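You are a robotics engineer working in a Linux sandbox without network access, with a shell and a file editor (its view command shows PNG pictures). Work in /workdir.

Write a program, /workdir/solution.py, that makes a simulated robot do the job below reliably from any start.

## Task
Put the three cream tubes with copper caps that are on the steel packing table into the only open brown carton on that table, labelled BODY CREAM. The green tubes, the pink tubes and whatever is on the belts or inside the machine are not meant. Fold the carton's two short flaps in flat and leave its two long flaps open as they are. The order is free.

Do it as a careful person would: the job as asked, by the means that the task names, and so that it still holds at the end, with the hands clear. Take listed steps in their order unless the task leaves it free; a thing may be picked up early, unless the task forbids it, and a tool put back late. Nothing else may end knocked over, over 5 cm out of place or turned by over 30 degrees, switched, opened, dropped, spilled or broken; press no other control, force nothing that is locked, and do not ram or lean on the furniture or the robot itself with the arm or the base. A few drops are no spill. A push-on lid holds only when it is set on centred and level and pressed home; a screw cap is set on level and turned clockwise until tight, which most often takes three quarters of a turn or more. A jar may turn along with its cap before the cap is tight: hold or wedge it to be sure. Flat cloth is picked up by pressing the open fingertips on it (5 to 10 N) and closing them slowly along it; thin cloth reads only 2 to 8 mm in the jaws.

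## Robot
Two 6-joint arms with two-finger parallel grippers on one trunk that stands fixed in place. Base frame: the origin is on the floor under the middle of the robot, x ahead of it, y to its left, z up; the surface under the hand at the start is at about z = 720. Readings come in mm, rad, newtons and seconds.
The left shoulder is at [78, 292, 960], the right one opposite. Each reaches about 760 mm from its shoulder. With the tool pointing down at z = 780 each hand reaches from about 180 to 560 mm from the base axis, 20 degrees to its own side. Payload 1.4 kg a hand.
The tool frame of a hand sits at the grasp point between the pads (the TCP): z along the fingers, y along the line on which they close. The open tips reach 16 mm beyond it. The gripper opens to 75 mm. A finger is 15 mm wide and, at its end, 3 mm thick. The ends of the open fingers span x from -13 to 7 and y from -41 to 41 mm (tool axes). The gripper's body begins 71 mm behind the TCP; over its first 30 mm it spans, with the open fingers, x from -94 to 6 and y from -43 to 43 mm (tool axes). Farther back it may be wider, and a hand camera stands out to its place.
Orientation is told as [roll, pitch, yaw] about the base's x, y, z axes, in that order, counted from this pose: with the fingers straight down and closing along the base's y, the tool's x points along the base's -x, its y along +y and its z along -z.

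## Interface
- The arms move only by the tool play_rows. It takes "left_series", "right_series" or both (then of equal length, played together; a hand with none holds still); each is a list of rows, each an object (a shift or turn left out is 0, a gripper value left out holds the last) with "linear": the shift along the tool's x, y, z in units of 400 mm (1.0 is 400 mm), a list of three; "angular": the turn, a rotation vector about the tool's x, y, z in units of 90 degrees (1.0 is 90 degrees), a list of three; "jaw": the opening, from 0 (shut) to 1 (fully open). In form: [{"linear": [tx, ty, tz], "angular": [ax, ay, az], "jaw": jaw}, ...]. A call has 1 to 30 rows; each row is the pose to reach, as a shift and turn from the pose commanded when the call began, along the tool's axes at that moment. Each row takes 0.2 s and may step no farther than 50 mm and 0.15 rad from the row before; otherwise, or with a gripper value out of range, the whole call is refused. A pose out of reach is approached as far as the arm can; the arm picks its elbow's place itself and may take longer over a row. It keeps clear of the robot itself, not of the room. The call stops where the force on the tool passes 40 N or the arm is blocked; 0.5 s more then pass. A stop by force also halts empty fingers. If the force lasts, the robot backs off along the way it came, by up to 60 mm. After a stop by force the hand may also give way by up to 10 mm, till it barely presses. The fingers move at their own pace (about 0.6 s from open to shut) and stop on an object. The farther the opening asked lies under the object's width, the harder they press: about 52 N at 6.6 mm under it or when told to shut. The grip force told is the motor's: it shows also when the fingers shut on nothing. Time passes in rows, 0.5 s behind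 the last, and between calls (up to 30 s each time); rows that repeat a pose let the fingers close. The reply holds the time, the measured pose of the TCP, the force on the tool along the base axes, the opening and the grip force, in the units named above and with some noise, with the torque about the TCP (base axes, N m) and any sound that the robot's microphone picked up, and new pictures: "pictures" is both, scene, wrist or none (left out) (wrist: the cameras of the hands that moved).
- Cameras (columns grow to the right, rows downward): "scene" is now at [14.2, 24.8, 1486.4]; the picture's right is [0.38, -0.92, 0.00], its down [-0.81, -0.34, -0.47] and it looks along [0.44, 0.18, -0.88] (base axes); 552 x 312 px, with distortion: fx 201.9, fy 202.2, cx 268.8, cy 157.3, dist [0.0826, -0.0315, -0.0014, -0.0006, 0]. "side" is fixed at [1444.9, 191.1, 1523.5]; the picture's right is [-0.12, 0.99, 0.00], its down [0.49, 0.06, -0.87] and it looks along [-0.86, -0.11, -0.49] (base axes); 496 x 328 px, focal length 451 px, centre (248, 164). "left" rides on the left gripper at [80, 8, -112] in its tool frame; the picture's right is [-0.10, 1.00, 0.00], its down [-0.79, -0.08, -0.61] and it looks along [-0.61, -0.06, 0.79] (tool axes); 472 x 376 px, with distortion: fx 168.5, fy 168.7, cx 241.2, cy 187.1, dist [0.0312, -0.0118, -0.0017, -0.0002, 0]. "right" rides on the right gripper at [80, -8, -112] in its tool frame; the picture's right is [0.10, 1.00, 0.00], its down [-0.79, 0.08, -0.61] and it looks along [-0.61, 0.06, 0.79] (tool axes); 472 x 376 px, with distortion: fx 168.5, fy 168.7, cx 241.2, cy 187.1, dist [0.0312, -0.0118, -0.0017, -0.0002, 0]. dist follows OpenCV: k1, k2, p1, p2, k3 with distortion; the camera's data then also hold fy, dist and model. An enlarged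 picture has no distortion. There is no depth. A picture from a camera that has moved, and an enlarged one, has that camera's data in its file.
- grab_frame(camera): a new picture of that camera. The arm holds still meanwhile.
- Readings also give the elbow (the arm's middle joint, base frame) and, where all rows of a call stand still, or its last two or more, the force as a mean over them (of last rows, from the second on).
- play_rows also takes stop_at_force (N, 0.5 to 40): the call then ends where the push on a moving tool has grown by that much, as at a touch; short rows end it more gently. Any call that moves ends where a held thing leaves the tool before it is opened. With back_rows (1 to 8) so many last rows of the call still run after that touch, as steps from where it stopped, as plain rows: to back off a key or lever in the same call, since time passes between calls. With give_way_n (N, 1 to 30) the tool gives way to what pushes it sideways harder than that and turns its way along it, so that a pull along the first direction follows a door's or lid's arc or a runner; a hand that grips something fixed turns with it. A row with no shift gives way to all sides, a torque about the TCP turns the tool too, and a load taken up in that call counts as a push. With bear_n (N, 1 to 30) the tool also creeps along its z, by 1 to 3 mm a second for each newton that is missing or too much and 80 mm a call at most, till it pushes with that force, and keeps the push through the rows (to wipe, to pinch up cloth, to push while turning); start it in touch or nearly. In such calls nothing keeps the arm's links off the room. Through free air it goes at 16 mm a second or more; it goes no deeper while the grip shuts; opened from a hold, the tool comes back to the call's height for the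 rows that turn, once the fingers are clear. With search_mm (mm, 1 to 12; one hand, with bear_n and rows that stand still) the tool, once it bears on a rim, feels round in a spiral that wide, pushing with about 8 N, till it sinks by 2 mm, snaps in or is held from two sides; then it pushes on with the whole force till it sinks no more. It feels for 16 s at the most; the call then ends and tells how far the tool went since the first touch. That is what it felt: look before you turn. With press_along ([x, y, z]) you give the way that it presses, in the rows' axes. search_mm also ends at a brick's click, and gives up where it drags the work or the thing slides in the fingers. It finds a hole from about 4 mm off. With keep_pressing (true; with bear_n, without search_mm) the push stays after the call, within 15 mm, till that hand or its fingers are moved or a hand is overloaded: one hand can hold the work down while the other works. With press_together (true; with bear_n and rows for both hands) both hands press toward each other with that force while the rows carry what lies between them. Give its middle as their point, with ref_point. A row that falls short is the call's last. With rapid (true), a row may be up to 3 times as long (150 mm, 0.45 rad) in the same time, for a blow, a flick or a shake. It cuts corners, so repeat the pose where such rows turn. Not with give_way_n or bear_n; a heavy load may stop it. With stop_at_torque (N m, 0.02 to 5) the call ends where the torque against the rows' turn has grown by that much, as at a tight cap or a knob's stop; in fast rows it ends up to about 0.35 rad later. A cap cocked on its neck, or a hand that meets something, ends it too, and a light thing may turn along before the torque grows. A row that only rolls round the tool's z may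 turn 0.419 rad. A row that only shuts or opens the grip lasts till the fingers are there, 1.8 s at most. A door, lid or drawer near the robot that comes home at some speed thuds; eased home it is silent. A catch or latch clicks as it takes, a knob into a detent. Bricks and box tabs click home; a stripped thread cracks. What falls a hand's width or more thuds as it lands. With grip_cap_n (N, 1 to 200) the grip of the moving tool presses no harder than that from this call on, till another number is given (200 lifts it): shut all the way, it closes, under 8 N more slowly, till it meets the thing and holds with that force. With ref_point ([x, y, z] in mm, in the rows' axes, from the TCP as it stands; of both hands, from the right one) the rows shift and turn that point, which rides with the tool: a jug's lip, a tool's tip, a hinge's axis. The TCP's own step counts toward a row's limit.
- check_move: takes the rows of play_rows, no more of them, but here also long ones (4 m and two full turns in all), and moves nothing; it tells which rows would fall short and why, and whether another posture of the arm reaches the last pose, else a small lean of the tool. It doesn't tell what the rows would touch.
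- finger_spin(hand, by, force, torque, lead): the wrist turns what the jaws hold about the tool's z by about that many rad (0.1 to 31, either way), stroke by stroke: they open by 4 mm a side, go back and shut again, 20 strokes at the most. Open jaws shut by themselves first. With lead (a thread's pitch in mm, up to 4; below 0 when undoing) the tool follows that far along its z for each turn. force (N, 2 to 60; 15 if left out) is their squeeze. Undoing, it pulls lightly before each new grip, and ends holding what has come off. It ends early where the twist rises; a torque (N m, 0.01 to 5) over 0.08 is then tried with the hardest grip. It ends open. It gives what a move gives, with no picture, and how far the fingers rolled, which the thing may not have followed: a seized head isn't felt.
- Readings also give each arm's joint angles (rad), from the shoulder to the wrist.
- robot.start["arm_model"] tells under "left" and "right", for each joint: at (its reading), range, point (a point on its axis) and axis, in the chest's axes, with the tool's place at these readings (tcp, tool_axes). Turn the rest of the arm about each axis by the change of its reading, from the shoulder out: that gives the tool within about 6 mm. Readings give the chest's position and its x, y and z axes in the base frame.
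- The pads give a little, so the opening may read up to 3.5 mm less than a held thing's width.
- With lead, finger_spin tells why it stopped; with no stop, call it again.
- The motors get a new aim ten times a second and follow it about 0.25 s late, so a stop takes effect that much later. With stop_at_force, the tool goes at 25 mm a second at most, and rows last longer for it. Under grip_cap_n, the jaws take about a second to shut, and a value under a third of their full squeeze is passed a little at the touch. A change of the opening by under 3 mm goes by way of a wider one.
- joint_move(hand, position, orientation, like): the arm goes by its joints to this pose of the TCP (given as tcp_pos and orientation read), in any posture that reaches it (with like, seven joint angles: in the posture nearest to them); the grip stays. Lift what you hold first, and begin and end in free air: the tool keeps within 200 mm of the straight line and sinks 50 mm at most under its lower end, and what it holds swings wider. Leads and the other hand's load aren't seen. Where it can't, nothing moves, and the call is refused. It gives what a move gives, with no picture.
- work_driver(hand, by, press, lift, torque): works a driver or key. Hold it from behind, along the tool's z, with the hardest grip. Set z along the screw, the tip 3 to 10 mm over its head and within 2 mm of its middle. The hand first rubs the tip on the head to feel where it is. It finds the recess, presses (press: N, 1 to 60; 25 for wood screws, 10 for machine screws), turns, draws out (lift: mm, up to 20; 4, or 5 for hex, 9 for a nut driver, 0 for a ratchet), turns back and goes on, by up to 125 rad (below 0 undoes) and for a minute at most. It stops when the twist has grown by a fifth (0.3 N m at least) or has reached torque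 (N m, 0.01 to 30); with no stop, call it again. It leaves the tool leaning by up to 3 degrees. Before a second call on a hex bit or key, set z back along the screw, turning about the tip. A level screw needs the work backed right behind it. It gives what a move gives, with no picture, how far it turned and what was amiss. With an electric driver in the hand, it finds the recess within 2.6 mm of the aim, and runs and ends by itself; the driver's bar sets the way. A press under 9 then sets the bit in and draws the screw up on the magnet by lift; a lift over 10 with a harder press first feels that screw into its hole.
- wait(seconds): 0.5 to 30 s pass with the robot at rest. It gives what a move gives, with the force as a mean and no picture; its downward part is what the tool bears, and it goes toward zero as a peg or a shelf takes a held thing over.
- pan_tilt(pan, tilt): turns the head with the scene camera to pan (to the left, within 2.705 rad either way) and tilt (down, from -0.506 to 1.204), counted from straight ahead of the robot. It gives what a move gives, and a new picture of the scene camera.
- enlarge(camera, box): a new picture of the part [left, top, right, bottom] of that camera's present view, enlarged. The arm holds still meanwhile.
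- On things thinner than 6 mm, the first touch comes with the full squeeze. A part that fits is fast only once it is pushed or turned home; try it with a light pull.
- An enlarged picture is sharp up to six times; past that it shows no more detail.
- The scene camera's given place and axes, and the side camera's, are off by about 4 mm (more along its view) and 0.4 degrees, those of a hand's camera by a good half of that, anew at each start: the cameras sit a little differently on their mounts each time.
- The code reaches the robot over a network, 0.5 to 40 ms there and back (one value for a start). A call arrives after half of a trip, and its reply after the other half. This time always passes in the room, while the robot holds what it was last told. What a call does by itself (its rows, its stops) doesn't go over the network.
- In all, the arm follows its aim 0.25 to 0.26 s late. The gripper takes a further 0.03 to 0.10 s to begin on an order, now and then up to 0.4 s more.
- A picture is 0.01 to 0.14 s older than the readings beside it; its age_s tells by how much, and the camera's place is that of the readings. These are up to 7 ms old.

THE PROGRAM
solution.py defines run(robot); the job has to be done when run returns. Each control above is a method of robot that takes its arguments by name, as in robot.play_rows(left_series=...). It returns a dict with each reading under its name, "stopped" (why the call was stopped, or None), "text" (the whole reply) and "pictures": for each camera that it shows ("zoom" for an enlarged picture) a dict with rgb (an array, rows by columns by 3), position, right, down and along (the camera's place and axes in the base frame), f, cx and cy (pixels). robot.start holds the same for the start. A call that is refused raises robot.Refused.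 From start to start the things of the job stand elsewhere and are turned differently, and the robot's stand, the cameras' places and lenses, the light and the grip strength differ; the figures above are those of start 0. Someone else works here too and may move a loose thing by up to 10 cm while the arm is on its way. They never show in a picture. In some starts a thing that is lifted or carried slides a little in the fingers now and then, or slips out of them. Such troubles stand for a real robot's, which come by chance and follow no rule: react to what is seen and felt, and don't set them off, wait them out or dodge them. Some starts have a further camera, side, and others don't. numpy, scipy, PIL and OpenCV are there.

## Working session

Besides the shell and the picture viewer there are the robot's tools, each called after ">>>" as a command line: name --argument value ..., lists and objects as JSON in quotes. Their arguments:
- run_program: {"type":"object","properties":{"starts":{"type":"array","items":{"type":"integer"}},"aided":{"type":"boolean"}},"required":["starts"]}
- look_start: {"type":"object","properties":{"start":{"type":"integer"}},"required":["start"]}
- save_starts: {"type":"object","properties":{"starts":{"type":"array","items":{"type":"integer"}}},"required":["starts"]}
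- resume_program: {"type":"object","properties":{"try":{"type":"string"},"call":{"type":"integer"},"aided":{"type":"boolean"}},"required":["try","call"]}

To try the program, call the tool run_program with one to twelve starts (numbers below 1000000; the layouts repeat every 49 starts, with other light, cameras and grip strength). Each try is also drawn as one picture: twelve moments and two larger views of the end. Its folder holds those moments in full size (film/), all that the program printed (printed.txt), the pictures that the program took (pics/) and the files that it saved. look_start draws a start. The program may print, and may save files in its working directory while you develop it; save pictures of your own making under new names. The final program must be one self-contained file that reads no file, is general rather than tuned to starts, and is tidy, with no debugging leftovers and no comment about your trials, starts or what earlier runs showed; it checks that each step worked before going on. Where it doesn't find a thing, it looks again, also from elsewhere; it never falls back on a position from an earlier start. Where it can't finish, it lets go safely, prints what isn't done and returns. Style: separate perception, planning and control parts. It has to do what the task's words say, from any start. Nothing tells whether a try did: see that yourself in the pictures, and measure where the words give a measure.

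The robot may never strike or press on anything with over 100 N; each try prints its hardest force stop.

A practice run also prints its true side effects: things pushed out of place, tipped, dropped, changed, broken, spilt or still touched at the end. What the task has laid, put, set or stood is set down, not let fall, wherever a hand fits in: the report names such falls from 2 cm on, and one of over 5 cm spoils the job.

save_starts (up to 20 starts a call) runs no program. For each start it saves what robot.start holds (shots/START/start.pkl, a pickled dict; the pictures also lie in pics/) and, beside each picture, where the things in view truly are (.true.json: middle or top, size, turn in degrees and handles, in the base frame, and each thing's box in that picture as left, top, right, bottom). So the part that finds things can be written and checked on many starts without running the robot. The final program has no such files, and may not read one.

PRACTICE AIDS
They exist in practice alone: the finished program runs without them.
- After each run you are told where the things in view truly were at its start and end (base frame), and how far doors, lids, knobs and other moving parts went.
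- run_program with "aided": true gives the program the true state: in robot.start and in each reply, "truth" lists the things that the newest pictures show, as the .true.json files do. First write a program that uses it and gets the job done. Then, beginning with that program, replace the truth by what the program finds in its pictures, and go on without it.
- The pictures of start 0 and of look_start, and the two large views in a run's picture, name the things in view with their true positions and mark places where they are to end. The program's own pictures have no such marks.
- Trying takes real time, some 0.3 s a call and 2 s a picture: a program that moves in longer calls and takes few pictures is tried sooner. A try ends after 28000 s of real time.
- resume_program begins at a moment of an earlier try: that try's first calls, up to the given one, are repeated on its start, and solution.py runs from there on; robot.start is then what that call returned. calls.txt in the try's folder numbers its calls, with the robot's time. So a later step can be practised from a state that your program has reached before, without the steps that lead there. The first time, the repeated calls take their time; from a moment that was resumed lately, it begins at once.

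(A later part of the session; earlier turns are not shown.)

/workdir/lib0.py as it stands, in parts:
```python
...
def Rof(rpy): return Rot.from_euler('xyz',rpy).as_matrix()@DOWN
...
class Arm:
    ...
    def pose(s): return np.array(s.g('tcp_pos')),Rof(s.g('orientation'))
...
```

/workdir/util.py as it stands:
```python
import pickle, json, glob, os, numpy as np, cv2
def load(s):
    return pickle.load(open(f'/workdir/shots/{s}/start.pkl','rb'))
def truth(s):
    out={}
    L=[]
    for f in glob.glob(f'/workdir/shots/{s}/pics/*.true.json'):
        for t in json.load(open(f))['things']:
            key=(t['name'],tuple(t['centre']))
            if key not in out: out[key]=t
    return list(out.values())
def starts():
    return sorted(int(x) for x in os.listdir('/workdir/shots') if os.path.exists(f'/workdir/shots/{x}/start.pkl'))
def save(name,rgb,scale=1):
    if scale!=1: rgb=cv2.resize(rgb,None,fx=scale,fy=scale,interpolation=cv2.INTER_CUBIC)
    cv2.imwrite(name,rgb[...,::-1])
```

View /workdir/v/a.png

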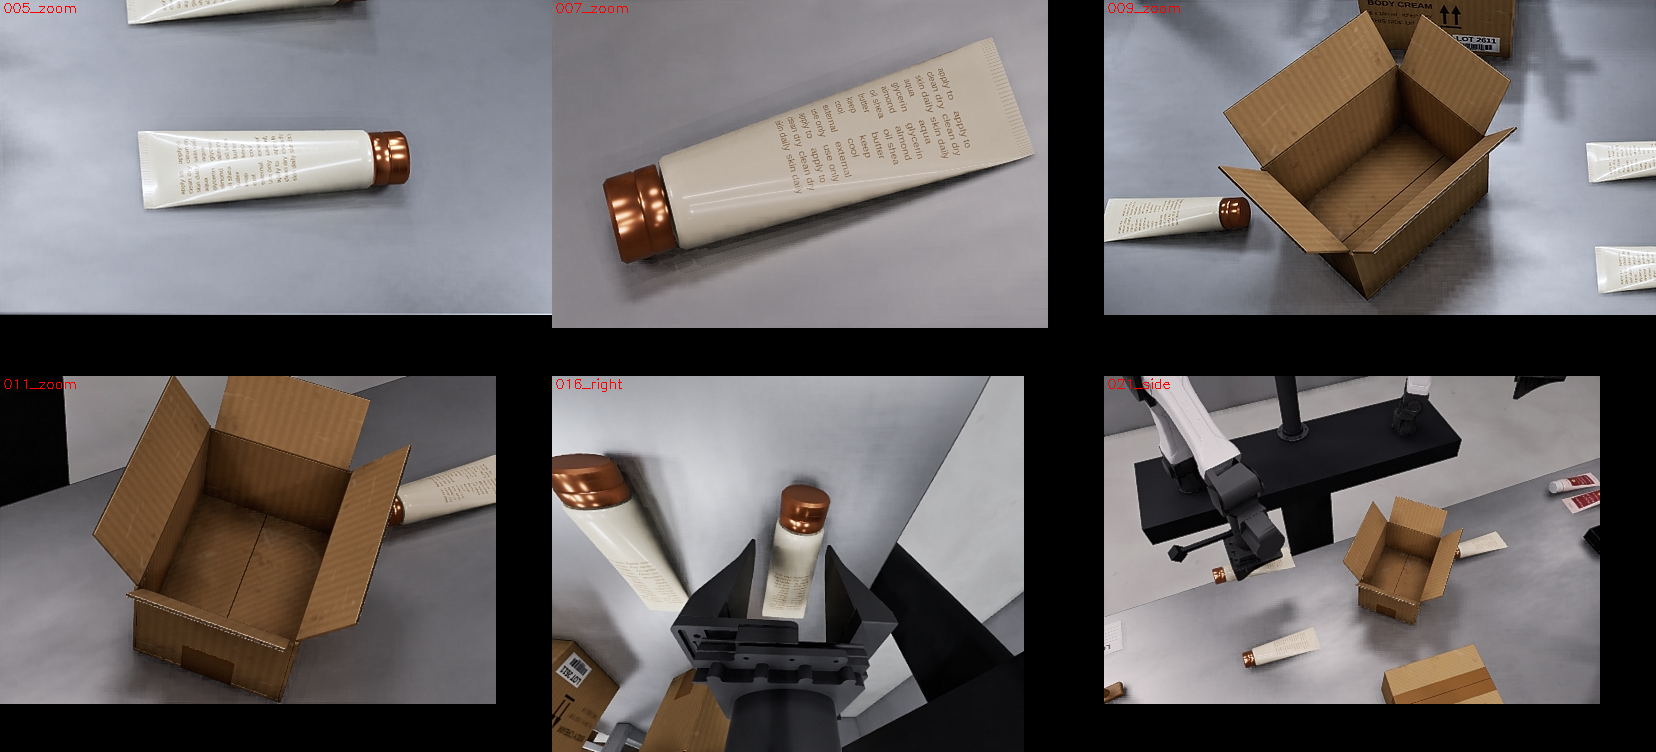

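```bash
mkdir -p /workdir/src; cd /workdir; cat > src/10_geometry.py <<'EOF'
# ======================================================================================
# Geometry: poses, shapes and a small optimiser (mm and rad, base frame)
# ======================================================================================

UP = np.array([0.0, 0.0, 1.0])
TOOL_DOWN = np.diag([-1.0, 1.0, -1.0])
LEVER = 100.0  # a turn counts as the way that it moves a point this far from its axis
TABLE_Z = 720.0


def unit(v):
    return v / np.maximum(np.linalg.norm(v, axis=-1, keepdims=True), 1e-9)


def dot(a, b):
    return np.sum(a * b, axis=-1)


def wrap(angle):
    return (angle + np.pi) % (2 * np.pi) - np.pi


def excess(value):
    return np.maximum(value, 0.0)


def vector(x, y, z):
    return np.stack(np.broadcast_arrays(x, y, z), axis=-1).astype(float)


def rotation(turn):
    turn = np.array(turn, float)
    return Rotation.from_rotvec(turn.reshape(-1, 3)).as_matrix().reshape(turn.shape + (3,))


def turn_of(matrix):
    return Rotation.from_matrix(matrix.reshape(-1, 3, 3)).as_rotvec().reshape(matrix.shape[:-1])


def about(axis, angle):
    return rotation(np.multiply.outer(angle, np.eye(3)["xyz".index(axis)]))


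def flat(*parts):
    """Joins residuals that share their first axis."""
    return np.concatenate([np.reshape(part, (len(part), -1)) for part in parts], axis=1)


class Pose:
    """One rigid pose or an array of them."""

    def __init__(self, p, R):
        p, R = np.asarray(p, float), np.asarray(R, float)
        shape = np.broadcast_shapes(p.shape[:-1], R.shape[:-2])
        self.p, self.R = np.broadcast_to(p, shape + (3,)), np.broadcast_to(R, shape + (3, 3))

    def __getitem__(self, index):
        return Pose(self.p[index], self.R[index])

    def __len__(self):
        return len(self.p)

    def __matmul__(self, other):
        return Pose(self.p + dot(self.R, other.p[..., None, :]), self.R @ other.R)

    def inverse(self):
        back = np.swapaxes(self.R, -1, -2)
        return Pose(-dot(back, self.p[..., None, :]), back)

    def outward(self, points):
        return points @ np.swapaxes(self.R, -1, -2) + self.p[..., None, :]

    def inward(self, points):
        return (points - self.p[..., None, :]) @ self.R

    def shifted(self, shift):
        return Pose(self.p + shift, self.R)

    def moved(self, step):
        """Shifted by step[:3] and turned about its own origin by step[3:] / LEVER."""
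        return Pose(self.p + step[..., :3], rotation(step[..., 3:] / LEVER) @ self.R)

    def step_to(self, other):
        turn = turn_of(other.R @ np.swapaxes(self.R, -1, -2))
        return np.concatenate([other.p - self.p, LEVER * turn], axis=-1)

    def toward(self, other, share):
        return self.moved(np.asarray(share)[..., None] * self.step_to(other))

    def heading(self):
        return np.arctan2(self.R[..., 1, 0], self.R[..., 0, 0])

    @staticmethod
    def stack(poses, axis=0):
        shape = np.broadcast_shapes(*(pose.p.shape[:-1] for pose in poses))
        return Pose(np.stack([np.broadcast_to(pose.p, shape + (3,)) for pose in poses], axis),
                    np.stack([np.broadcast_to(pose.R, shape + (3, 3)) for pose in poses], axis))


def minimise(residuals, x, iterations=40):
    """Damped least squares; residuals maps a batch of parameter rows to rows of residuals."""
    x = np.array(x, float)
    eye, probe, damping = np.eye(len(x)), 0.02, 0.1
    for _ in range(iterations):
        r = residuals(np.vstack([x, x + probe * eye]))
        cost, slope = r[0] @ r[0], (r[1:] - r[0]) / probe
        normal, gradient = slope @ slope.T, slope @ r[0]
        dampings = damping * np.array([0.02, 0.2, 1.0, 6.0, 50.0, 600.0])
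        trials = np.array([x - np.linalg.solve(normal + d * eye, gradient) for d in dampings])
        costs = np.sum(residuals(trials) ** 2, axis=1)
        best = np.argmin(costs)
        if costs[best] >= cost:
            break
        x, damping, gain, cost = trials[best], max(dampings[best], 1e-4), cost - costs[best], costs[best]
        if gain < 3e-4 * cost:
            break
    return x, cost


class Tube:
    """The tube's shape. Its x axis runs from the crimp to the cap, y along the crimp."""

    HALF_LENGTH, SHOULDER, CAP_RADIUS, RADIUS, HALF_CRIMP = 84.0, 61.0, 17.0, 18.5, 28.0
    REST_HEIGHT, REST_PITCH = 10.8, np.radians(7.2)

    @classmethod
    def section(cls, x):
        """Half width and half thickness at x."""
        knots = [-cls.HALF_LENGTH, cls.SHOULDER - 1, cls.SHOULDER + 1]
        return (np.interp(x, knots, [cls.HALF_CRIMP, cls.RADIUS, cls.CAP_RADIUS]),
                np.interp(x, knots, [1.0, cls.RADIUS, cls.CAP_RADIUS]))

    @classmethod
    def surface(cls, rings=7, around=8):
        x = np.linspace(-cls.HALF_LENGTH, cls.HALF_LENGTH, rings)[:, None]
        angle = np.arange(around) * 2 * np.pi / around
        wide, thick = cls.section(x)
        return vector(x, wide * np.cos(angle), thick * np.sin(angle)).reshape(-1, 3)

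    @classmethod
    def lying(cls, x, y, heading, support=TABLE_Z):
        return Pose(vector(x, y, support + cls.REST_HEIGHT), about("z", heading) @ about("y", -cls.REST_PITCH))

    @classmethod
    def distance(cls, pose, points):
        local = pose.inward(points)
        wide, thick = cls.section(local[..., 0])
        across = np.hypot(excess(np.abs(local[..., 1]) - wide + thick), local[..., 2]) - thick
        return np.maximum(across, np.abs(local[..., 0]) - cls.HALF_LENGTH)


class Carton:
    """The open carton. Sides 0 and 1 bear the short flaps, 2 and 3 the long ones.

    A flap's angle is 0 when it stands upright and 90 degrees when it lies folded in flat."""

    OUTWARD = np.array([[1.0, 0, 0], [-1, 0, 0], [0, 1, 0], [0, -1, 0]])
    HINGE_OUT = np.array([93.0, 93, 69, 69])
    HINGE_UP = np.array([111.0, 111, 115, 115])
    HALF_FLAP = np.array([66.0, 66, 94, 94])
    FLAP, BOARD, HEIGHT = 67.0, 4.0, 113.0
    HALF_INSIDE = np.array([91.0, 67.0])
    FLOOR_Z, RIM_Z = TABLE_Z + BOARD, TABLE_Z + HEIGHT
    OPEN = np.radians(-35.0)

    def __init__(self, x, y, heading, flaps=(OPEN,) * 4):
        self.x, self.y, self.heading, self.flaps = x, y, heading, np.array(flaps, float)
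        self.pose = Pose(vector(x, y, TABLE_Z), about("z", heading))

    def with_flap(self, side, angle):
        return Carton(self.x, self.y, self.heading, np.where(np.arange(4) == side, angle, self.flaps))

    def flap_frame(self, side, angle):
        """At the hinge's middle: x out of the outer face, y along the hinge, z toward the free edge."""
        out = self.OUTWARD[side]
        upright = np.column_stack([out, np.cross(UP, out), UP])
        hinge = self.HINGE_OUT[side] * out + self.HINGE_UP[side] * UP
        return self.pose @ Pose(hinge, upright @ about("y", -np.asarray(angle)))

    def side_distance(self, side, points, angle=None):
        """Distance to a wall and its flap, the room under the flap counted as solid."""
        angle = self.flaps[side] if angle is None else angle
        local, out, half = self.pose.inward(points), self.OUTWARD[side], self.BOARD / 2
        r, z = local @ out - self.HINGE_OUT[side], local[..., 2] - self.HINGE_UP[side]
        tip_r, tip_z = -self.FLAP * np.sin(angle), self.FLAP * np.cos(angle)
        beside = np.maximum(min(tip_r, 0) - r, r - max(tip_r, 0)) - half
        above = np.maximum(z - max(tip_z, 0), np.sign(angle) * (r * np.cos(angle) + z * np.sin(angle))) - half
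        beyond = np.abs(local @ np.cross(UP, out)) - self.HALF_FLAP[side]
        return np.maximum(np.maximum(beside, above), beyond)

    def holds(self, points, margin=0.0):
        return np.all(np.abs(self.pose.inward(points)[..., :2]) < self.HALF_INSIDE + margin, axis=-1)


class Hand:
    """The outline of gripper and camera, in the tool frame."""

    FULL_OPENING = 75.0
    TIP = np.array([2.0, 0.0, 16.0])
    FINGER_EDGE = np.array([(8, 16), (-4, 16), (-17, 2), (-30, -12), (-50, -33), (-70, -46), (-94, -52), (-94, -70),
                            (-44, -62), (8, -70), (8, -55), (8, -33), (8, -12), (8, 2)], float)

    @classmethod
    def fingers(cls, opening):
        x, z = cls.FINGER_EDGE.T
        outer = opening / 2 + np.interp(z, [-55, -12, 16], [26, 7, 3])
        return np.vstack([vector(x, outer, z), vector(x, -outer, z)])

    @classmethod
    def outline(cls, opening):
        ring = np.arange(8) * np.pi / 4
        body = [(x, y, z) for x in (-94, -44, 6) for y in (-43, 43) for z in (-71, -87)]
        body += [(-94, y, -107) for y in (-15, 15)]
        camera = [(x, y, z) for x, z in ((72, -121), (88, -137), (104, -121), (90, -105)) for y in (-20, 20)]
        camera += [(x, 0, -116) for x in range(0, 72, 14)]
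        motor = [vector(-44 + 29 * np.cos(ring), 29 * np.sin(ring), z) for z in (-115, -145)]
        return np.vstack([cls.fingers(opening), body, camera] + motor)
EOF
cat > src/30_planning.py <<'EOF'
# ======================================================================================
# Planning: reach, clearance and the paths for picking, placing and folding
# ======================================================================================

class Kinematics:
    """Closed-form kinematics of one arm: a yaw, three parallel pitch joints and a two-axis wrist."""

    STRETCH_MARGIN, JOINT_MARGIN = 10.0, 0.07

    def __init__(self, model, chest):
        used = [i for i, (low, high) in enumerate(model["range"]) if high > low]
        point, axis = np.array(model["point"])[used] + chest, unit(np.array(model["axis"])[used])
        self.low, self.high = np.array(model["range"])[used].T
        tool = Pose(np.array(model["tcp"]) + chest, np.array(model["tool_axes"]).T)
        wrist = point[5] + axis[5] * dot(point[4] - point[5], axis[5])
        self.wrist = tool.inward(wrist[None])[0]
        self.base = vector(point[0, 0], point[0, 1], point[1, 2])
        out = unit((wrist - self.base) * [1, 1, 0])
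        side = np.cross(UP, out)
        chain = np.vstack([point[1:4], wrist]) - self.base
        self.shoulder = chain[0] @ out
        self.upper, self.fore, self.link = np.hypot(np.diff(chain @ out), np.diff(chain[:, 2]))
        knuckle = np.cross(tool.R[:, 2], side)
        self.sign = np.sign(dot(axis, np.array([UP, -side, -side, -side, knuckle, tool.R[:, 2]])))
        self.zero = np.array(model["at"])[used] - self.sign * self._solve(tool)[0]

    def _solve(self, tool):
        wrist = tool.p + tool.R @ self.wrist - self.base
        azimuth = np.arctan2(wrist[..., 1], wrist[..., 0])
        out = vector(np.cos(azimuth), np.sin(azimuth), 0)
        side, along = np.cross(UP, out), tool.R[..., 2]
        link = np.arctan2(dot(along, out), -along[..., 2]) - np.pi / 2
        r = dot(wrist, out) - self.shoulder - self.link * np.cos(link)
        z = wrist[..., 2] - self.link * np.sin(link)
        span = np.hypot(r, z)
        bend = np.arccos(np.clip((span ** 2 - self.upper ** 2 - self.fore ** 2) / (2 * self.upper * self.fore), -1, 1))
        upper = np.arctan2(z, r) + np.arctan2(self.fore * np.sin(bend), self.upper + self.fore * np.cos(bend))
        knuckle = unit(np.cross(along, side))
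        roll = np.arctan2(dot(tool.R[..., 1], knuckle), -dot(tool.R[..., 0], knuckle))
        swing = np.arcsin(np.clip(dot(along, side), -1, 1))
        return np.stack([azimuth, upper, -bend, link - upper + bend, swing, roll], axis=-1), span, knuckle

    def joints(self, tool):
        middle = (self.low + self.high) / 2
        return middle + wrap(self.zero + self.sign * self._solve(tool)[0] - middle)

    def tool(self, joints):
        azimuth, upper, bend, link, swing, roll = np.moveaxis((joints - self.zero) * self.sign, -1, 0)
        pitch = np.cumsum([upper, bend, link], axis=0)
        lengths = np.array([self.upper, self.fore, self.link])
        r, z = self.shoulder + np.tensordot(lengths, np.cos(pitch), 1), np.tensordot(lengths, np.sin(pitch), 1)
        R = about("z", azimuth) @ about("y", -pitch[2] - np.pi / 2) @ about("x", swing) @ TOOL_DOWN @ about("z", roll)
        return Pose(self.base + vector(r * np.cos(azimuth), r * np.sin(azimuth), z) - R @ self.wrist, R)

    def shortfall(self, tool, margin=1.0):
        """By how much (mm) each pose overstretches the arm or passes a joint's end."""
        joints, room = self.joints(tool), margin * self.JOINT_MARGIN
        stretch = self._solve(tool)[1] - (self.upper + self.fore - margin * self.STRETCH_MARGIN)
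        ends = 2 * LEVER * np.maximum(self.low + room - joints, joints - self.high + room)
        return excess(np.concatenate([stretch[..., None], ends], axis=-1))

    def knuckle_points(self, tool):
        """The motor that stands out from the wrist, away from the shoulder."""
        knuckle, along = self._solve(tool)[2], tool.R[..., 2]
        end, across = tool.p + tool.R @ self.wrist + 75 * knuckle, np.cross(knuckle, along)
        return np.stack([end + 30 * along, end + 21 * (along + across), end + 21 * (along - across)], axis=-2)
EOF
cat > src/00_head.py <<'EOF'
"""Packs the three cream tubes into the open carton and folds its two short flaps in flat."""

import cv2
import numpy as np
from scipy.spatial.transform import Rotation

EOF
cat > build.py <<'EOF'
import glob,sys
def source():
    return '\n\n'.join(open(f).read().rstrip('\n')+'\n' for f in sorted(glob.glob('/workdir/src/*.py')))
if __name__=='__main__':
    s=source()
    open('/workdir/core.py','w').write(s)
    if len(sys.argv)>1:
        if sys.argv[1]!='final': s+='\n\n'+open(sys.argv[1]).read()
        open('/workdir/solution.py','w').write(s)
EOF
python3 build.py; cat > t2.py <<'EOF'
from core import *
import util,pickle
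from lib0 import Rof
d=util.load(0)
log=pickle.load(open('runs/007_start0/log.pkl','rb'))+pickle.load(open('runs/006_start0/log.pkl','rb'))+pickle.load(open('runs/008_start21/log.pkl','rb'))
for side in('left','right'):
    K=Kinematics(d['arm_model'][side],np.array(d['chest position']))
    print(K.base,K.shoulder,K.upper,K.fore,K.link,K.wrist,K.sign,K.zero)
    E=[];F=[]
    for t,r in log:
        if side+'_tcp_pos' not in r: continue
        T=Pose(r[side+'_tcp_pos'],Rof(r[side+'_orientation'])); q=np.array(r[side+'_joint angles'])[[0,1,3,4,5,6]]
        E.append(K.joints(T)-q); F.append(K.tool(q).step_to(T))
    print(np.abs(E).max(0).round(3),np.abs(F).max(0).round(1))
EOF
python3 t2.py
```

```text
[ 60.2 300.1 959.9] 19.996350493472143 264.0274554970984 252.2599783636967 73.94995582662894 [-4.39359997e+01  2.85443302e-02 -1.66347050e+02] [-1. -1. -1. -1.  1. -1.] [ 1.10252207e-04  1.57104916e+00  2.39571999e-01 -2.39953587e-01
  1.57075281e+00  8.08147916e-05]
[0.002 0.003 0.003 0.004 0.002 0.003] [0.6 0.7 0.5 0.2 0.2 0.2]
[  60.2 -299.9  959.9] 20.0322238818511 264.021305930974 252.3263162715154 73.92971198147785 [-4.40668902e+01  8.46319047e-02 -1.66386890e+02] [ 1. -1. -1. -1. -1.  1.] [ 5.29570826e-05  1.57117111e+00  2.39582345e-01 -2.39909674e-01
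  1.57082233e+00  3.71120207e-05]
[0.002 0.002 0.003 0.002 0.002 0.002] [0.7 0.7 0.6 0.2 0.2 0.2]
```

```bash
cd /workdir; cat > t3.py <<'EOF'
from core import *
import util,sys,time
PAD=np.array([-3.,0,6])
def grasp_pose(tube,flip,x,pitch,tilt):
    level=about('z',tube.heading())
    R=level@about('x',tilt)@about('y',pitch)@about('z',np.pi*flip)@np.diag([1.,-1,-1])
    return Pose(tube.p+np.multiply.outer(x,tube.R[:,0])-R@PAD,R)
def handpts(kin,tool,opening): return np.concatenate([tool.outward(Hand.outline(opening)),kin.knuckle_points(tool)],-2)
SURF=Tube.surface()
def plan(kin,tube,carton,flip,end,lat,verbose=False):
    P0=carton.pose@Tube.lying(0,lat,np.pi*end,4)
    def parts(v):
        g=grasp_pose(tube,flip,v[:,0],v[:,1]/100,v[:,2]/100); hold=g.inverse()@tube
        P=P0.moved(v[:,3:9]); E=P0.shifted([0,0,105]).moved(v[:,9:15])
        T=Pose.stack([P,P.toward(E,np.full(len(v),.5)),E],1)
        tool=T@Pose.stack([hold.inverse()],1)
        return g,hold,T,tool
    def res(v):
        g,hold,T,tool=parts(v)
        gp=handpts(kin,g,58); hp=handpts(kin,tool,52); tp=T.outward(SURF)
        out=[3*kin.shortfall(g),3*kin.shortfall(g.shifted([0,0,40])),3*kin.shortfall(tool),excess(TABLE_Z-gp[...,2])]
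        for s in range(4):
            out+=[excess(15-carton.side_distance(s,gp)),excess(8-carton.side_distance(s,hp))*(0.7 if s<2 else 1),excess(7-carton.side_distance(s,tp))*.7]
        out+=[excess(Carton.FLOOR_Z-tp[...,2]),excess(Carton.FLOOR_Z-hp[...,2]),
              0.25*(T.p[:,0,2]-P0.p[2]),0.5*excess(T.p[:,0,2]-P0.p[2]-12),v[:,11]*0.5,
              0.08*(v[:,0]-30),excess(v[:,0]-52),excess(-15-v[:,0]),0.05*v[:,1],0.1*v[:,2],0.04*v[:,6:9],0.04*v[:,12:15],0.04*(v[:,9:11]-v[:,3:5]),0.05*v[:,3:5]]
        return flat(*out)
    v,c=minimise(res,np.r_[30 if not flip else 0,np.zeros(14)])
    g,hold,T,tool=parts(v[None]); hp=handpts(kin,tool,52); tp=T.outward(SURF)
    info=f"c={c:6.1f} flip={flip} end={end} x={v[0]:.0f} b={v[1]*.573:.0f} s={v[2]*.573:.0f} fall={T.p[0,0,2]-P0.p[2]:.0f} lat={carton.pose.inward(T.p[0])[0,1]:.0f} rot={np.round(carton.pose.R.T@v[6:9]*.573)} clr={[round(carton.side_distance(s,hp).min()) for s in range(4)]} tube={min(carton.side_distance(s,tp).min() for s in range(4)):.0f} reach={kin.shortfall(tool).max():.0f} {kin.shortfall(g).max():.0f}"
    return c,info
if __name__=='__main__':
  for s in util.starts():
    d=util.load(s); T=util.truth(s)
    c=[t for t in T if 'cardboard' in t['name']][0]; carton=Carton(*c['centre'][:2],np.radians(c['yaw']))
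    tubes=sorted([t['centre'] for t in T if t['name']=='body cream tube'],key=lambda c:(c[1]>0,-c[0]))
    t0=time.time()
    for side,t in(('right',tubes[0]),('left',tubes[2])):
        kin=Kinematics(d['arm_model'][side],np.array(d['chest position']))
        tube=Tube.lying(t[0],t[1]-6,-np.pi/2)
        best=min(plan(kin,tube,carton,f,e,0) for f in(0,1) for e in(0,1))
        if best[0]>25: print(s,c['centre'][:2],c['yaw'],side,best[1])
  print(time.time()-t0)
EOF
time python3 t3.py
```

```text
0 [506.0, 96.0] 175.0 right c=  87.6 flip=0 end=0 x=53 b=21 s=-9 fall=21 lat=-17 rot=[ -8. -13.   3.] clr=[1, 58, 7, 17] tube=7 reach=0 0
6 [531.0, -6.0] 7.0 right c=  96.1 flip=0 end=1 x=54 b=13 s=18 fall=17 lat=-8 rot=[16.  7. -1.] clr=[59, 1, 20, 8] tube=5 reach=0 0
6 [531.0, -6.0] 7.0 left c=  37.0 flip=0 end=1 x=53 b=6 s=9 fall=15 lat=-15 rot=[-8.  8. -1.] clr=[47, 4, 8, 22] tube=6 reach=0 0
7 [538.0, 25.0] 66.0 right c=  64.4 flip=0 end=1 x=53 b=19 s=9 fall=18 lat=-6 rot=[-2. 12.  0.] clr=[56, 2, 8, 20] tube=6 reach=0 0
8 [428.0, 108.0] 167.0 left c=  56.2 flip=1 end=1 x=-8 b=-16 s=-1 fall=16 lat=-0 rot=[ -0. -15.  -1.] clr=[7, 8, 15, 14] tube=6 reach=0 0
9 [460.0, 109.0] -88.0 right c=  45.3 flip=0 end=0 x=53 b=8 s=11 fall=16 lat=18 rot=[ 8. -9. -2.] clr=[4, 48, 22, 8] tube=6 reach=0 0
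12 [409.0, 136.0] -104.0 right c=  61.5 flip=0 end=0 x=53 b=16 s=9 fall=21 lat=11 rot=[  3. -14.  11.] clr=[5, 45, 8, 8] tube=6 reach=0 0
12 [409.0, 136.0] -104.0 left c= 171.3 flip=1 end=0 x=-5 b=-18 s=11 fall=18 lat=0 rot=[-11.  16.   1.] clr=[7, 6, 15, 15] tube=6 reach=0 0
13 [401.0, 175.0] 85.0 right c=  75.0 flip=0 end=1 x=53 b=20 s=9 fall=19 lat=-11 rot=[-5. 12. -1.] clr=[58, 1, 8, 21] tube=7 reach=0 0
15 [496.0, 160.0] 29.0 right c= 338.8 flip=0 end=1 x=55 b=25 s=4 fall=19 lat=23 rot=[23.  5.  4.] clr=[73, -8, 20, 1] tube=3 reach=0 0
16 [529.0, 83.0] 88.0 right c= 100.6 flip=0 end=0 x=35 b=-12 s=-10 fall=7 lat=-16 rot=[-10.   1.  13.] clr=[14, 6, 3, 3] tube=3 reach=0 0
16 [529.0, 83.0] 88.0 left c=  41.6 flip=1 end=0 x=-15 b=-9 s=-0 fall=12 lat=1 rot=[ 0. 12.  0.] clr=[11, 8, 14, 16] tube=6 reach=0 0
17 [470.0, 125.0] 160.0 right c=  26.1 flip=1 end=0 x=-14 b=2 s=-0 fall=10 lat=-10 rot=[-14.   3.  -0.] clr=[7, 7, 8, 20] tube=6 reach=0 0
22 [518.0, 14.0] -101.0 right c=  25.7 flip=0 end=0 x=53 b=7 s=7 fall=14 lat=9 rot=[ 5. -9. -1.] clr=[6, 48, 21, 8] tube=6 reach=0 0
23 [453.0, 95.0] 3.0 right c=  30.6 flip=0 end=1 x=52 b=7 s=-3 fall=15 lat=11 rot=[10.  8.  1.] clr=[48, 5, 22, 8] tube=6 reach=0 0
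24 [560.0, 2.0] 44.0 right c= 120.5 flip=0 end=1 x=54 b=18 s=18 fall=16 lat=-3 rot=[11.  8.  3.] clr=[61, 0, 8, 14] tube=5 reach=0 0
24 [560.0, 2.0] 44.0 left c=  25.1 flip=1 end=1 x=-13 b=8 s=0 fall=10 lat=-8 rot=[-13.   3.  -1.] clr=[7, 7, 8, 21] tube=6 reach=0 0
26 [435.0, 91.0] -102.0 left c=  88.8 flip=1 end=0 x=-16 b=-16 s=-1 fall=18 lat=-8 rot=[-8. 17. -8.] clr=[8, 7, 8, 11] tube=5 reach=0 0
29 [485.0, 126.0] 60.0 right c=  90.4 flip=0 end=1 x=53 b=29 s=7 fall=20 lat=-1 rot=[-2. 14.  2.] clr=[68, 1, 8, 20] tube=7 reach=0 0
29 [485.0, 126.0] 60.0 left c=  37.7 flip=1 end=0 x=-10 b=-9 s=2 fall=11 lat=-0 rot=[-2. 11.  0.] clr=[8, 8, 15, 15] tube=6 reach=0 0
30 [490.0, 23.0] -100.0 right c=  41.1 flip=0 end=0 x=53 b=3 s=18 fall=13 lat=-2 rot=[-14.  -5.  -1.] clr=[6, 47, 21, 8] tube=6 reach=0 0
33 [444.0, 111.0] 78.0 right c=  66.4 flip=0 end=1 x=53 b=16 s=9 fall=21 lat=-15 rot=[-4. 14. 11.] clr=[43, 5, 7, 8] tube=7 reach=0 0
37 [428.0, 99.0] 91.0 left c= 729.4 flip=0 end=0 x=42 b=-9 s=-0 fall=18 lat=-0 rot=[ 0.  9. -0.] clr=[2, 40, 15, 15] tube=6 reach=0 0
39 [518.0, 103.0] 146.0 right c=  72.6 flip=0 end=1 x=54 b=5 s=14 fall=17 lat=-23 rot=[-12.   9.  -1.] clr=[47, 3, 7, 16] tube=5 reach=0 0
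39 [518.0, 103.0] 146.0 left c=  42.4 flip=1 end=1 x=-6 b=-1 s=0 fall=16 lat=-0 rot=[-6. -1.  0.] clr=[4, 7, 8, 21] tube=6 reach=0 0
41 [469.0, 79.0] -116.0 right c=  55.6 flip=0 end=0 x=53 b=18 s=-0 fall=17 lat=-1 rot=[ -0. -12.   0.] clr=[3, 58, 16, 14] tube=5 reach=0 0
44 [475.0, 45.0] 47.0 right c=  34.1 flip=0 end=1 x=49 b=15 s=3 fall=17 lat=2 rot=[-0. 12. -1.] clr=[45, 6, 8, 22] tube=7 reach=0 0
45 [475.0, 86.0] -179.0 right c=  46.5 flip=0 end=0 x=52 b=8 s=-3 fall=17 lat=-17 rot=[-14.  -9.   1.] clr=[4, 48, 8, 23] tube=7 reach=0 0
46 [442.0, 81.0] -138.0 right c=  37.8 flip=0 end=0 x=48 b=16 s=-1 fall=17 lat=5 rot=[ -0. -12.   0.] clr=[5, 45, 8, 22] tube=7 reach=0 0
48 [532.0, 39.0] 8.0 right c= 123.8 flip=0 end=1 x=54 b=17 s=18 fall=17 lat=-2 rot=[20.  6. -1.] clr=[65, 0, 22, 8] tube=5 reach=0 0
48 [532.0, 39.0] 8.0 left c=  62.4 flip=0 end=1 x=53 b=-13 s=10 fall=16 lat=-2 rot=[ 1. -8.  2.] clr=[46, 4, 8, 21] tube=6 reach=0 0
1.231837511062622
real	1m15.272s
user	1m14.038s
sys	0m0.442s
```

```bash
cd /workdir; cat > t4.py <<'EOF'
from t3 import *
for s in [0,6,7,8,12,13,15,16,24,26,29,37,39,48]:
    d=util.load(s); T=util.truth(s)
    c=[t for t in T if 'cardboard' in t['name']][0]; carton=Carton(*c['centre'][:2],np.radians(c['yaw']))
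    tubes=sorted([t['centre'] for t in T if t['name']=='body cream tube'],key=lambda c:(c[1]>0,-c[0]))
    for side,t in(('right',tubes[0]),('left',tubes[2])):
        kin=Kinematics(d['arm_model'][side],np.array(d['chest position']))
        tube=Tube.lying(t[0],t[1]-6,-np.pi/2)
        R=sorted(plan(kin,tube,carton,f,e,0) for f in(0,1) for e in(0,1))
        if R[0][0]<25: continue
        print(s,c['centre'][:2],c['yaw'],side,R[0][1])
        for a in(-60,-80):
            best=min(plan(kin,tube,carton.with_flap(e^f,np.radians(a)),f,e,0) for f in(0,1) for e in(0,1))
            print('                  ',a,best[1])
EOF
time python3 t4.py
```

```text
0 [506.0, 96.0] 175.0 right c=  87.6 flip=0 end=0 x=53 b=21 s=-9 fall=21 lat=-17 rot=[ -8. -13.   3.] clr=[1, 58, 7, 17] tube=7 reach=0 0
                   -60 c=  34.7 flip=0 end=0 x=53 b=20 s=-8 fall=16 lat=-13 rot=[ -6. -10.   3.] clr=[6, 60, 8, 22] tube=6 reach=0 0
                   -80 c= 164.2 flip=0 end=0 x=59 b=9 s=-6 fall=1 lat=-2 rot=[-4.  1. -0.] clr=[5, 69, 2, 24] tube=4 reach=0 0
6 [531.0, -6.0] 7.0 right c=  96.1 flip=0 end=1 x=54 b=13 s=18 fall=17 lat=-8 rot=[16.  7. -1.] clr=[59, 1, 20, 8] tube=5 reach=0 0
                   -60 c=  50.0 flip=0 end=1 x=54 b=10 s=18 fall=12 lat=-6 rot=[16.  3. -1.] clr=[61, 6, 17, 9] tube=6 reach=0 0
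                   -80 c=  38.5 flip=0 end=1 x=53 b=8 s=18 fall=9 lat=-4 rot=[12. -4.  1.] clr=[68, 7, 10, 15] tube=6 reach=0 0
6 [531.0, -6.0] 7.0 left c=  37.0 flip=0 end=1 x=53 b=6 s=9 fall=15 lat=-15 rot=[-8.  8. -1.] clr=[47, 4, 8, 22] tube=6 reach=0 0
                   -60 c=  23.7 flip=0 end=1 x=52 b=2 s=11 fall=14 lat=-18 rot=[-10.   7.  -0.] clr=[42, 6, 8, 20] tube=6 reach=0 0
                   -80 c=   6.8 flip=0 end=1 x=52 b=6 s=4 fall=5 lat=-3 rot=[-3.  3. -1.] clr=[53, 8, 8, 21] tube=6 reach=0 0
7 [538.0, 25.0] 66.0 right c=  64.4 flip=0 end=1 x=53 b=19 s=9 fall=18 lat=-6 rot=[-2. 12.  0.] clr=[56, 2, 8, 20] tube=6 reach=0 0
                   -60 c=  19.9 flip=0 end=1 x=53 b=17 s=3 fall=12 lat=-1 rot=[-2.  8. -0.] clr=[60, 7, 8, 20] tube=6 reach=0 0
                   -80 c=   9.7 flip=0 end=1 x=52 b=18 s=0 fall=6 lat=4 rot=[ 1.  4. -0.] clr=[68, 7, 12, 18] tube=6 reach=0 0
8 [428.0, 108.0] 167.0 left c=  56.2 flip=1 end=1 x=-8 b=-16 s=-1 fall=16 lat=-0 rot=[ -0. -15.  -1.] clr=[7, 8, 15, 14] tube=6 reach=0 0
                   -60 c=  37.9 flip=1 end=1 x=-5 b=-17 s=-1 fall=13 lat=0 rot=[ -1. -12.   0.] clr=[8, 11, 15, 15] tube=6 reach=0 0
                   -80 c=  33.0 flip=1 end=1 x=-5 b=-17 s=-1 fall=10 lat=-0 rot=[ -1. -10.   0.] clr=[8, 13, 15, 15] tube=6 reach=0 0
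12 [409.0, 136.0] -104.0 right c=  61.5 flip=0 end=0 x=53 b=16 s=9 fall=21 lat=11 rot=[  3. -14.  11.] clr=[5, 45, 8, 8] tube=6 reach=0 0
                   -60 c=  18.1 flip=0 end=0 x=53 b=17 s=0 fall=12 lat=0 rot=[-0. -8. -0.] clr=[7, 61, 15, 15] tube=6 reach=0 0
                   -80 c=   6.3 flip=0 end=0 x=52 b=8 s=2 fall=5 lat=-2 rot=[ 2. -3. -0.] clr=[8, 55, 21, 8] tube=6 reach=0 0
12 [409.0, 136.0] -104.0 left c= 171.3 flip=1 end=0 x=-5 b=-18 s=11 fall=18 lat=0 rot=[-11.  16.   1.] clr=[7, 6, 15, 15] tube=6 reach=0 0
                   -60 c= 145.2 flip=1 end=0 x=-0 b=-27 s=9 fall=20 lat=0 rot=[-10.  18.  -2.] clr=[8, 7, 11, 14] tube=6 reach=0 0
                   -80 c=   2.7 flip=0 end=1 x=16 b=-7 s=0 fall=2 lat=0 rot=[-0. -2.  0.] clr=[8, 22, 15, 15] tube=6 reach=0 0
13 [401.0, 175.0] 85.0 right c=  75.0 flip=0 end=1 x=53 b=20 s=9 fall=19 lat=-11 rot=[-5. 12. -1.] clr=[58, 1, 8, 21] tube=7 reach=0 0
                   -60 c=  23.2 flip=0 end=1 x=53 b=18 s=5 fall=14 lat=-5 rot=[-4.  9. -0.] clr=[60, 7, 8, 20] tube=6 reach=0 0
                   -80 c=   9.8 flip=0 end=1 x=52 b=18 s=0 fall=6 lat=1 rot=[-1.  4.  0.] clr=[68, 7, 12, 17] tube=6 reach=0 0
15 [496.0, 160.0] 29.0 right c= 338.8 flip=0 end=1 x=55 b=25 s=4 fall=19 lat=23 rot=[23.  5.  4.] clr=[73, -8, 20, 1] tube=3 reach=0 0
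                   -60 c= 197.2 flip=0 end=1 x=55 b=28 s=1 fall=17 lat=5 rot=[11.  7.  2.] clr=[79, -1, 25, 4] tube=4 reach=0 0
                   -80 c=  40.3 flip=0 end=1 x=52 b=33 s=-6 fall=17 lat=9 rot=[ 3. 11.  4.] clr=[74, 6, 21, 8] tube=7 reach=0 0
16 [529.0, 83.0] 88.0 right c= 100.6 flip=0 end=0 x=35 b=-12 s=-10 fall=7 lat=-16 rot=[-10.   1.  13.] clr=[14, 6, 3, 3] tube=3 reach=0 0
                   -60 c=  53.5 flip=0 end=1 x=53 b=19 s=9 fall=17 lat=-23 rot=[-11.  10.  -3.] clr=[60, 4, 7, 18] tube=6 reach=0 0
                   -80 c= 177.5 flip=0 end=1 x=60 b=12 s=10 fall=4 lat=-10 rot=[-4.  2. -1.] clr=[70, 7, 3, 23] tube=3 reach=0 0
16 [529.0, 83.0] 88.0 left c=  41.6 flip=1 end=0 x=-15 b=-9 s=-0 fall=12 lat=1 rot=[ 0. 12.  0.] clr=[11, 8, 14, 16] tube=6 reach=0 0
                   -60 c=   2.8 flip=0 end=1 x=28 b=-14 s=-0 fall=3 lat=0 rot=[ 0. -3. -0.] clr=[8, 26, 15, 15] tube=6 reach=0 0
                   -80 c=   2.6 flip=0 end=1 x=35 b=-15 s=1 fall=0 lat=-1 rot=[-0. -0. -0.] clr=[8, 36, 15, 14] tube=6 reach=0 0
24 [560.0, 2.0] 44.0 right c= 120.5 flip=0 end=1 x=54 b=18 s=18 fall=16 lat=-3 rot=[11.  8.  3.] clr=[61, 0, 8, 14] tube=5 reach=0 0
                   -60 c=  64.8 flip=0 end=1 x=53 b=18 s=18 fall=15 lat=-7 rot=[8. 8. 3.] clr=[59, 6, 8, 14] tube=6 reach=0 0
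                   -80 c=  41.2 flip=0 end=1 x=53 b=11 s=18 fall=8 lat=-2 rot=[11. -2.  1.] clr=[68, 7, 8, 18] tube=6 reach=0 0
24 [560.0, 2.0] 44.0 left c=  25.1 flip=1 end=1 x=-13 b=8 s=0 fall=10 lat=-8 rot=[-13.   3.  -1.] clr=[7, 7, 8, 21] tube=6 reach=0 0
                   -60 c=   4.3 flip=0 end=0 x=23 b=-6 s=-0 fall=4 lat=-10 rot=[-13.   2.  -0.] clr=[8, 14, 8, 20] tube=6 reach=0 0
                   -80 c=   4.1 flip=0 end=0 x=26 b=-6 s=-0 fall=3 lat=-11 rot=[-14.   2.  -0.] clr=[14, 18, 8, 21] tube=6 reach=0 0
26 [435.0, 91.0] -102.0 left c=  88.8 flip=1 end=0 x=-16 b=-16 s=-1 fall=18 lat=-8 rot=[-8. 17. -8.] clr=[8, 7, 8, 11] tube=5 reach=0 0
                   -60 c=  64.1 flip=1 end=1 x=-15 b=-17 s=-0 fall=14 lat=0 rot=[ -0. -13.   0.] clr=[7, 19, 15, 15] tube=6 reach=0 0
                   -80 c=   2.0 flip=0 end=1 x=18 b=-6 s=0 fall=0 lat=-0 rot=[-0. -0.  0.] clr=[8, 23, 15, 15] tube=6 reach=0 0
29 [485.0, 126.0] 60.0 right c=  90.4 flip=0 end=1 x=53 b=29 s=7 fall=20 lat=-1 rot=[-2. 14.  2.] clr=[68, 1, 8, 20] tube=7 reach=0 0
                   -60 c=  51.0 flip=0 end=1 x=54 b=28 s=-0 fall=16 lat=0 rot=[-0. 11. -0.] clr=[73, 4, 15, 15] tube=5 reach=0 0
                   -80 c=  11.3 flip=0 end=1 x=52 b=17 s=2 fall=7 lat=-2 rot=[-4.  3.  0.] clr=[68, 7, 8, 20] tube=6 reach=0 0
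29 [485.0, 126.0] 60.0 left c=  37.7 flip=1 end=0 x=-10 b=-9 s=2 fall=11 lat=-0 rot=[-2. 11.  0.] clr=[8, 8, 15, 15] tube=6 reach=0 0
                   -60 c=   7.3 flip=0 end=0 x=40 b=-24 s=-3 fall=4 lat=0 rot=[ 0.  4. -0.] clr=[37, 8, 11, 16] tube=6 reach=0 0
                   -80 c=   7.4 flip=0 end=1 x=40 b=-24 s=-3 fall=4 lat=2 rot=[-3. -4.  0.] clr=[8, 37, 13, 8] tube=6 reach=0 0
37 [428.0, 99.0] 91.0 left c= 729.4 flip=0 end=0 x=42 b=-9 s=-0 fall=18 lat=-0 rot=[ 0.  9. -0.] clr=[2, 40, 15, 15] tube=6 reach=0 0
                   -60 c= 167.5 flip=1 end=1 x=-15 b=-32 s=0 fall=23 lat=-17 rot=[-11. -23.  18.] clr=[5, 8, 7, 7] tube=6 reach=0 0
                   -80 c=   6.8 flip=0 end=0 x=10 b=-8 s=0 fall=6 lat=-0 rot=[-0.  7.  0.] clr=[20, 8, 15, 15] tube=6 reach=0 0
39 [518.0, 103.0] 146.0 right c=  72.6 flip=0 end=1 x=54 b=5 s=14 fall=17 lat=-23 rot=[-12.   9.  -1.] clr=[47, 3, 7, 16] tube=5 reach=0 0
                   -60 c=  14.5 flip=0 end=1 x=24 b=-1 s=7 fall=11 lat=-20 rot=[-16.   3.  -1.] clr=[15, 8, 8, 18] tube=7 reach=0 0
                   -80 c=   9.2 flip=0 end=1 x=32 b=-5 s=9 fall=6 lat=-20 rot=[-15.  -0.   1.] clr=[19, 8, 8, 17] tube=6 reach=0 0
39 [518.0, 103.0] 146.0 left c=  42.4 flip=1 end=1 x=-6 b=-1 s=0 fall=16 lat=-0 rot=[-6. -1.  0.] clr=[4, 7, 8, 21] tube=6 reach=0 0
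                   -60 c=  10.2 flip=1 end=1 x=-5 b=-1 s=-0 fall=5 lat=4 rot=[-1.  1.  0.] clr=[7, 8, 10, 20] tube=6 reach=0 0
                   -80 c=   8.0 flip=0 end=0 x=41 b=-11 s=10 fall=4 lat=-11 rot=[-14.   4.  -1.] clr=[22, 22, 20, 8] tube=6 reach=0 0
48 [532.0, 39.0] 8.0 right c= 123.8 flip=0 end=1 x=54 b=17 s=18 fall=17 lat=-2 rot=[20.  6. -1.] clr=[65, 0, 22, 8] tube=5 reach=0 0
                   -60 c= 106.2 flip=0 end=1 x=55 b=22 s=19 fall=16 lat=-0 rot=[15.  7. -2.] clr=[72, 3, 10, 18] tube=5 reach=0 0
                   -80 c=  88.6 flip=0 end=1 x=53 b=19 s=18 fall=9 lat=1 rot=[12.  2. -0.] clr=[72, 3, 6, 18] tube=6 reach=0 0
48 [532.0, 39.0] 8.0 left c=  62.4 flip=0 end=1 x=53 b=-13 s=10 fall=16 lat=-2 rot=[ 1. -8.  2.] clr=[46, 4, 8, 21] tube=6 reach=0 0
                   -60 c=  12.1 flip=0 end=1 x=31 b=-5 s=7 fall=9 lat=-18 rot=[-15.   1.   2.] clr=[21, 7, 8, 18] tube=6 reach=0 0
                   -80 c=   4.1 flip=0 end=1 x=30 b=-5 s=6 fall=5 lat=-4 rot=[-4. -5.  1.] clr=[30, 8, 8, 21] tube=7 reach=0 0
real	0m47.995s
user	0m47.723s
sys	0m0.348s
```

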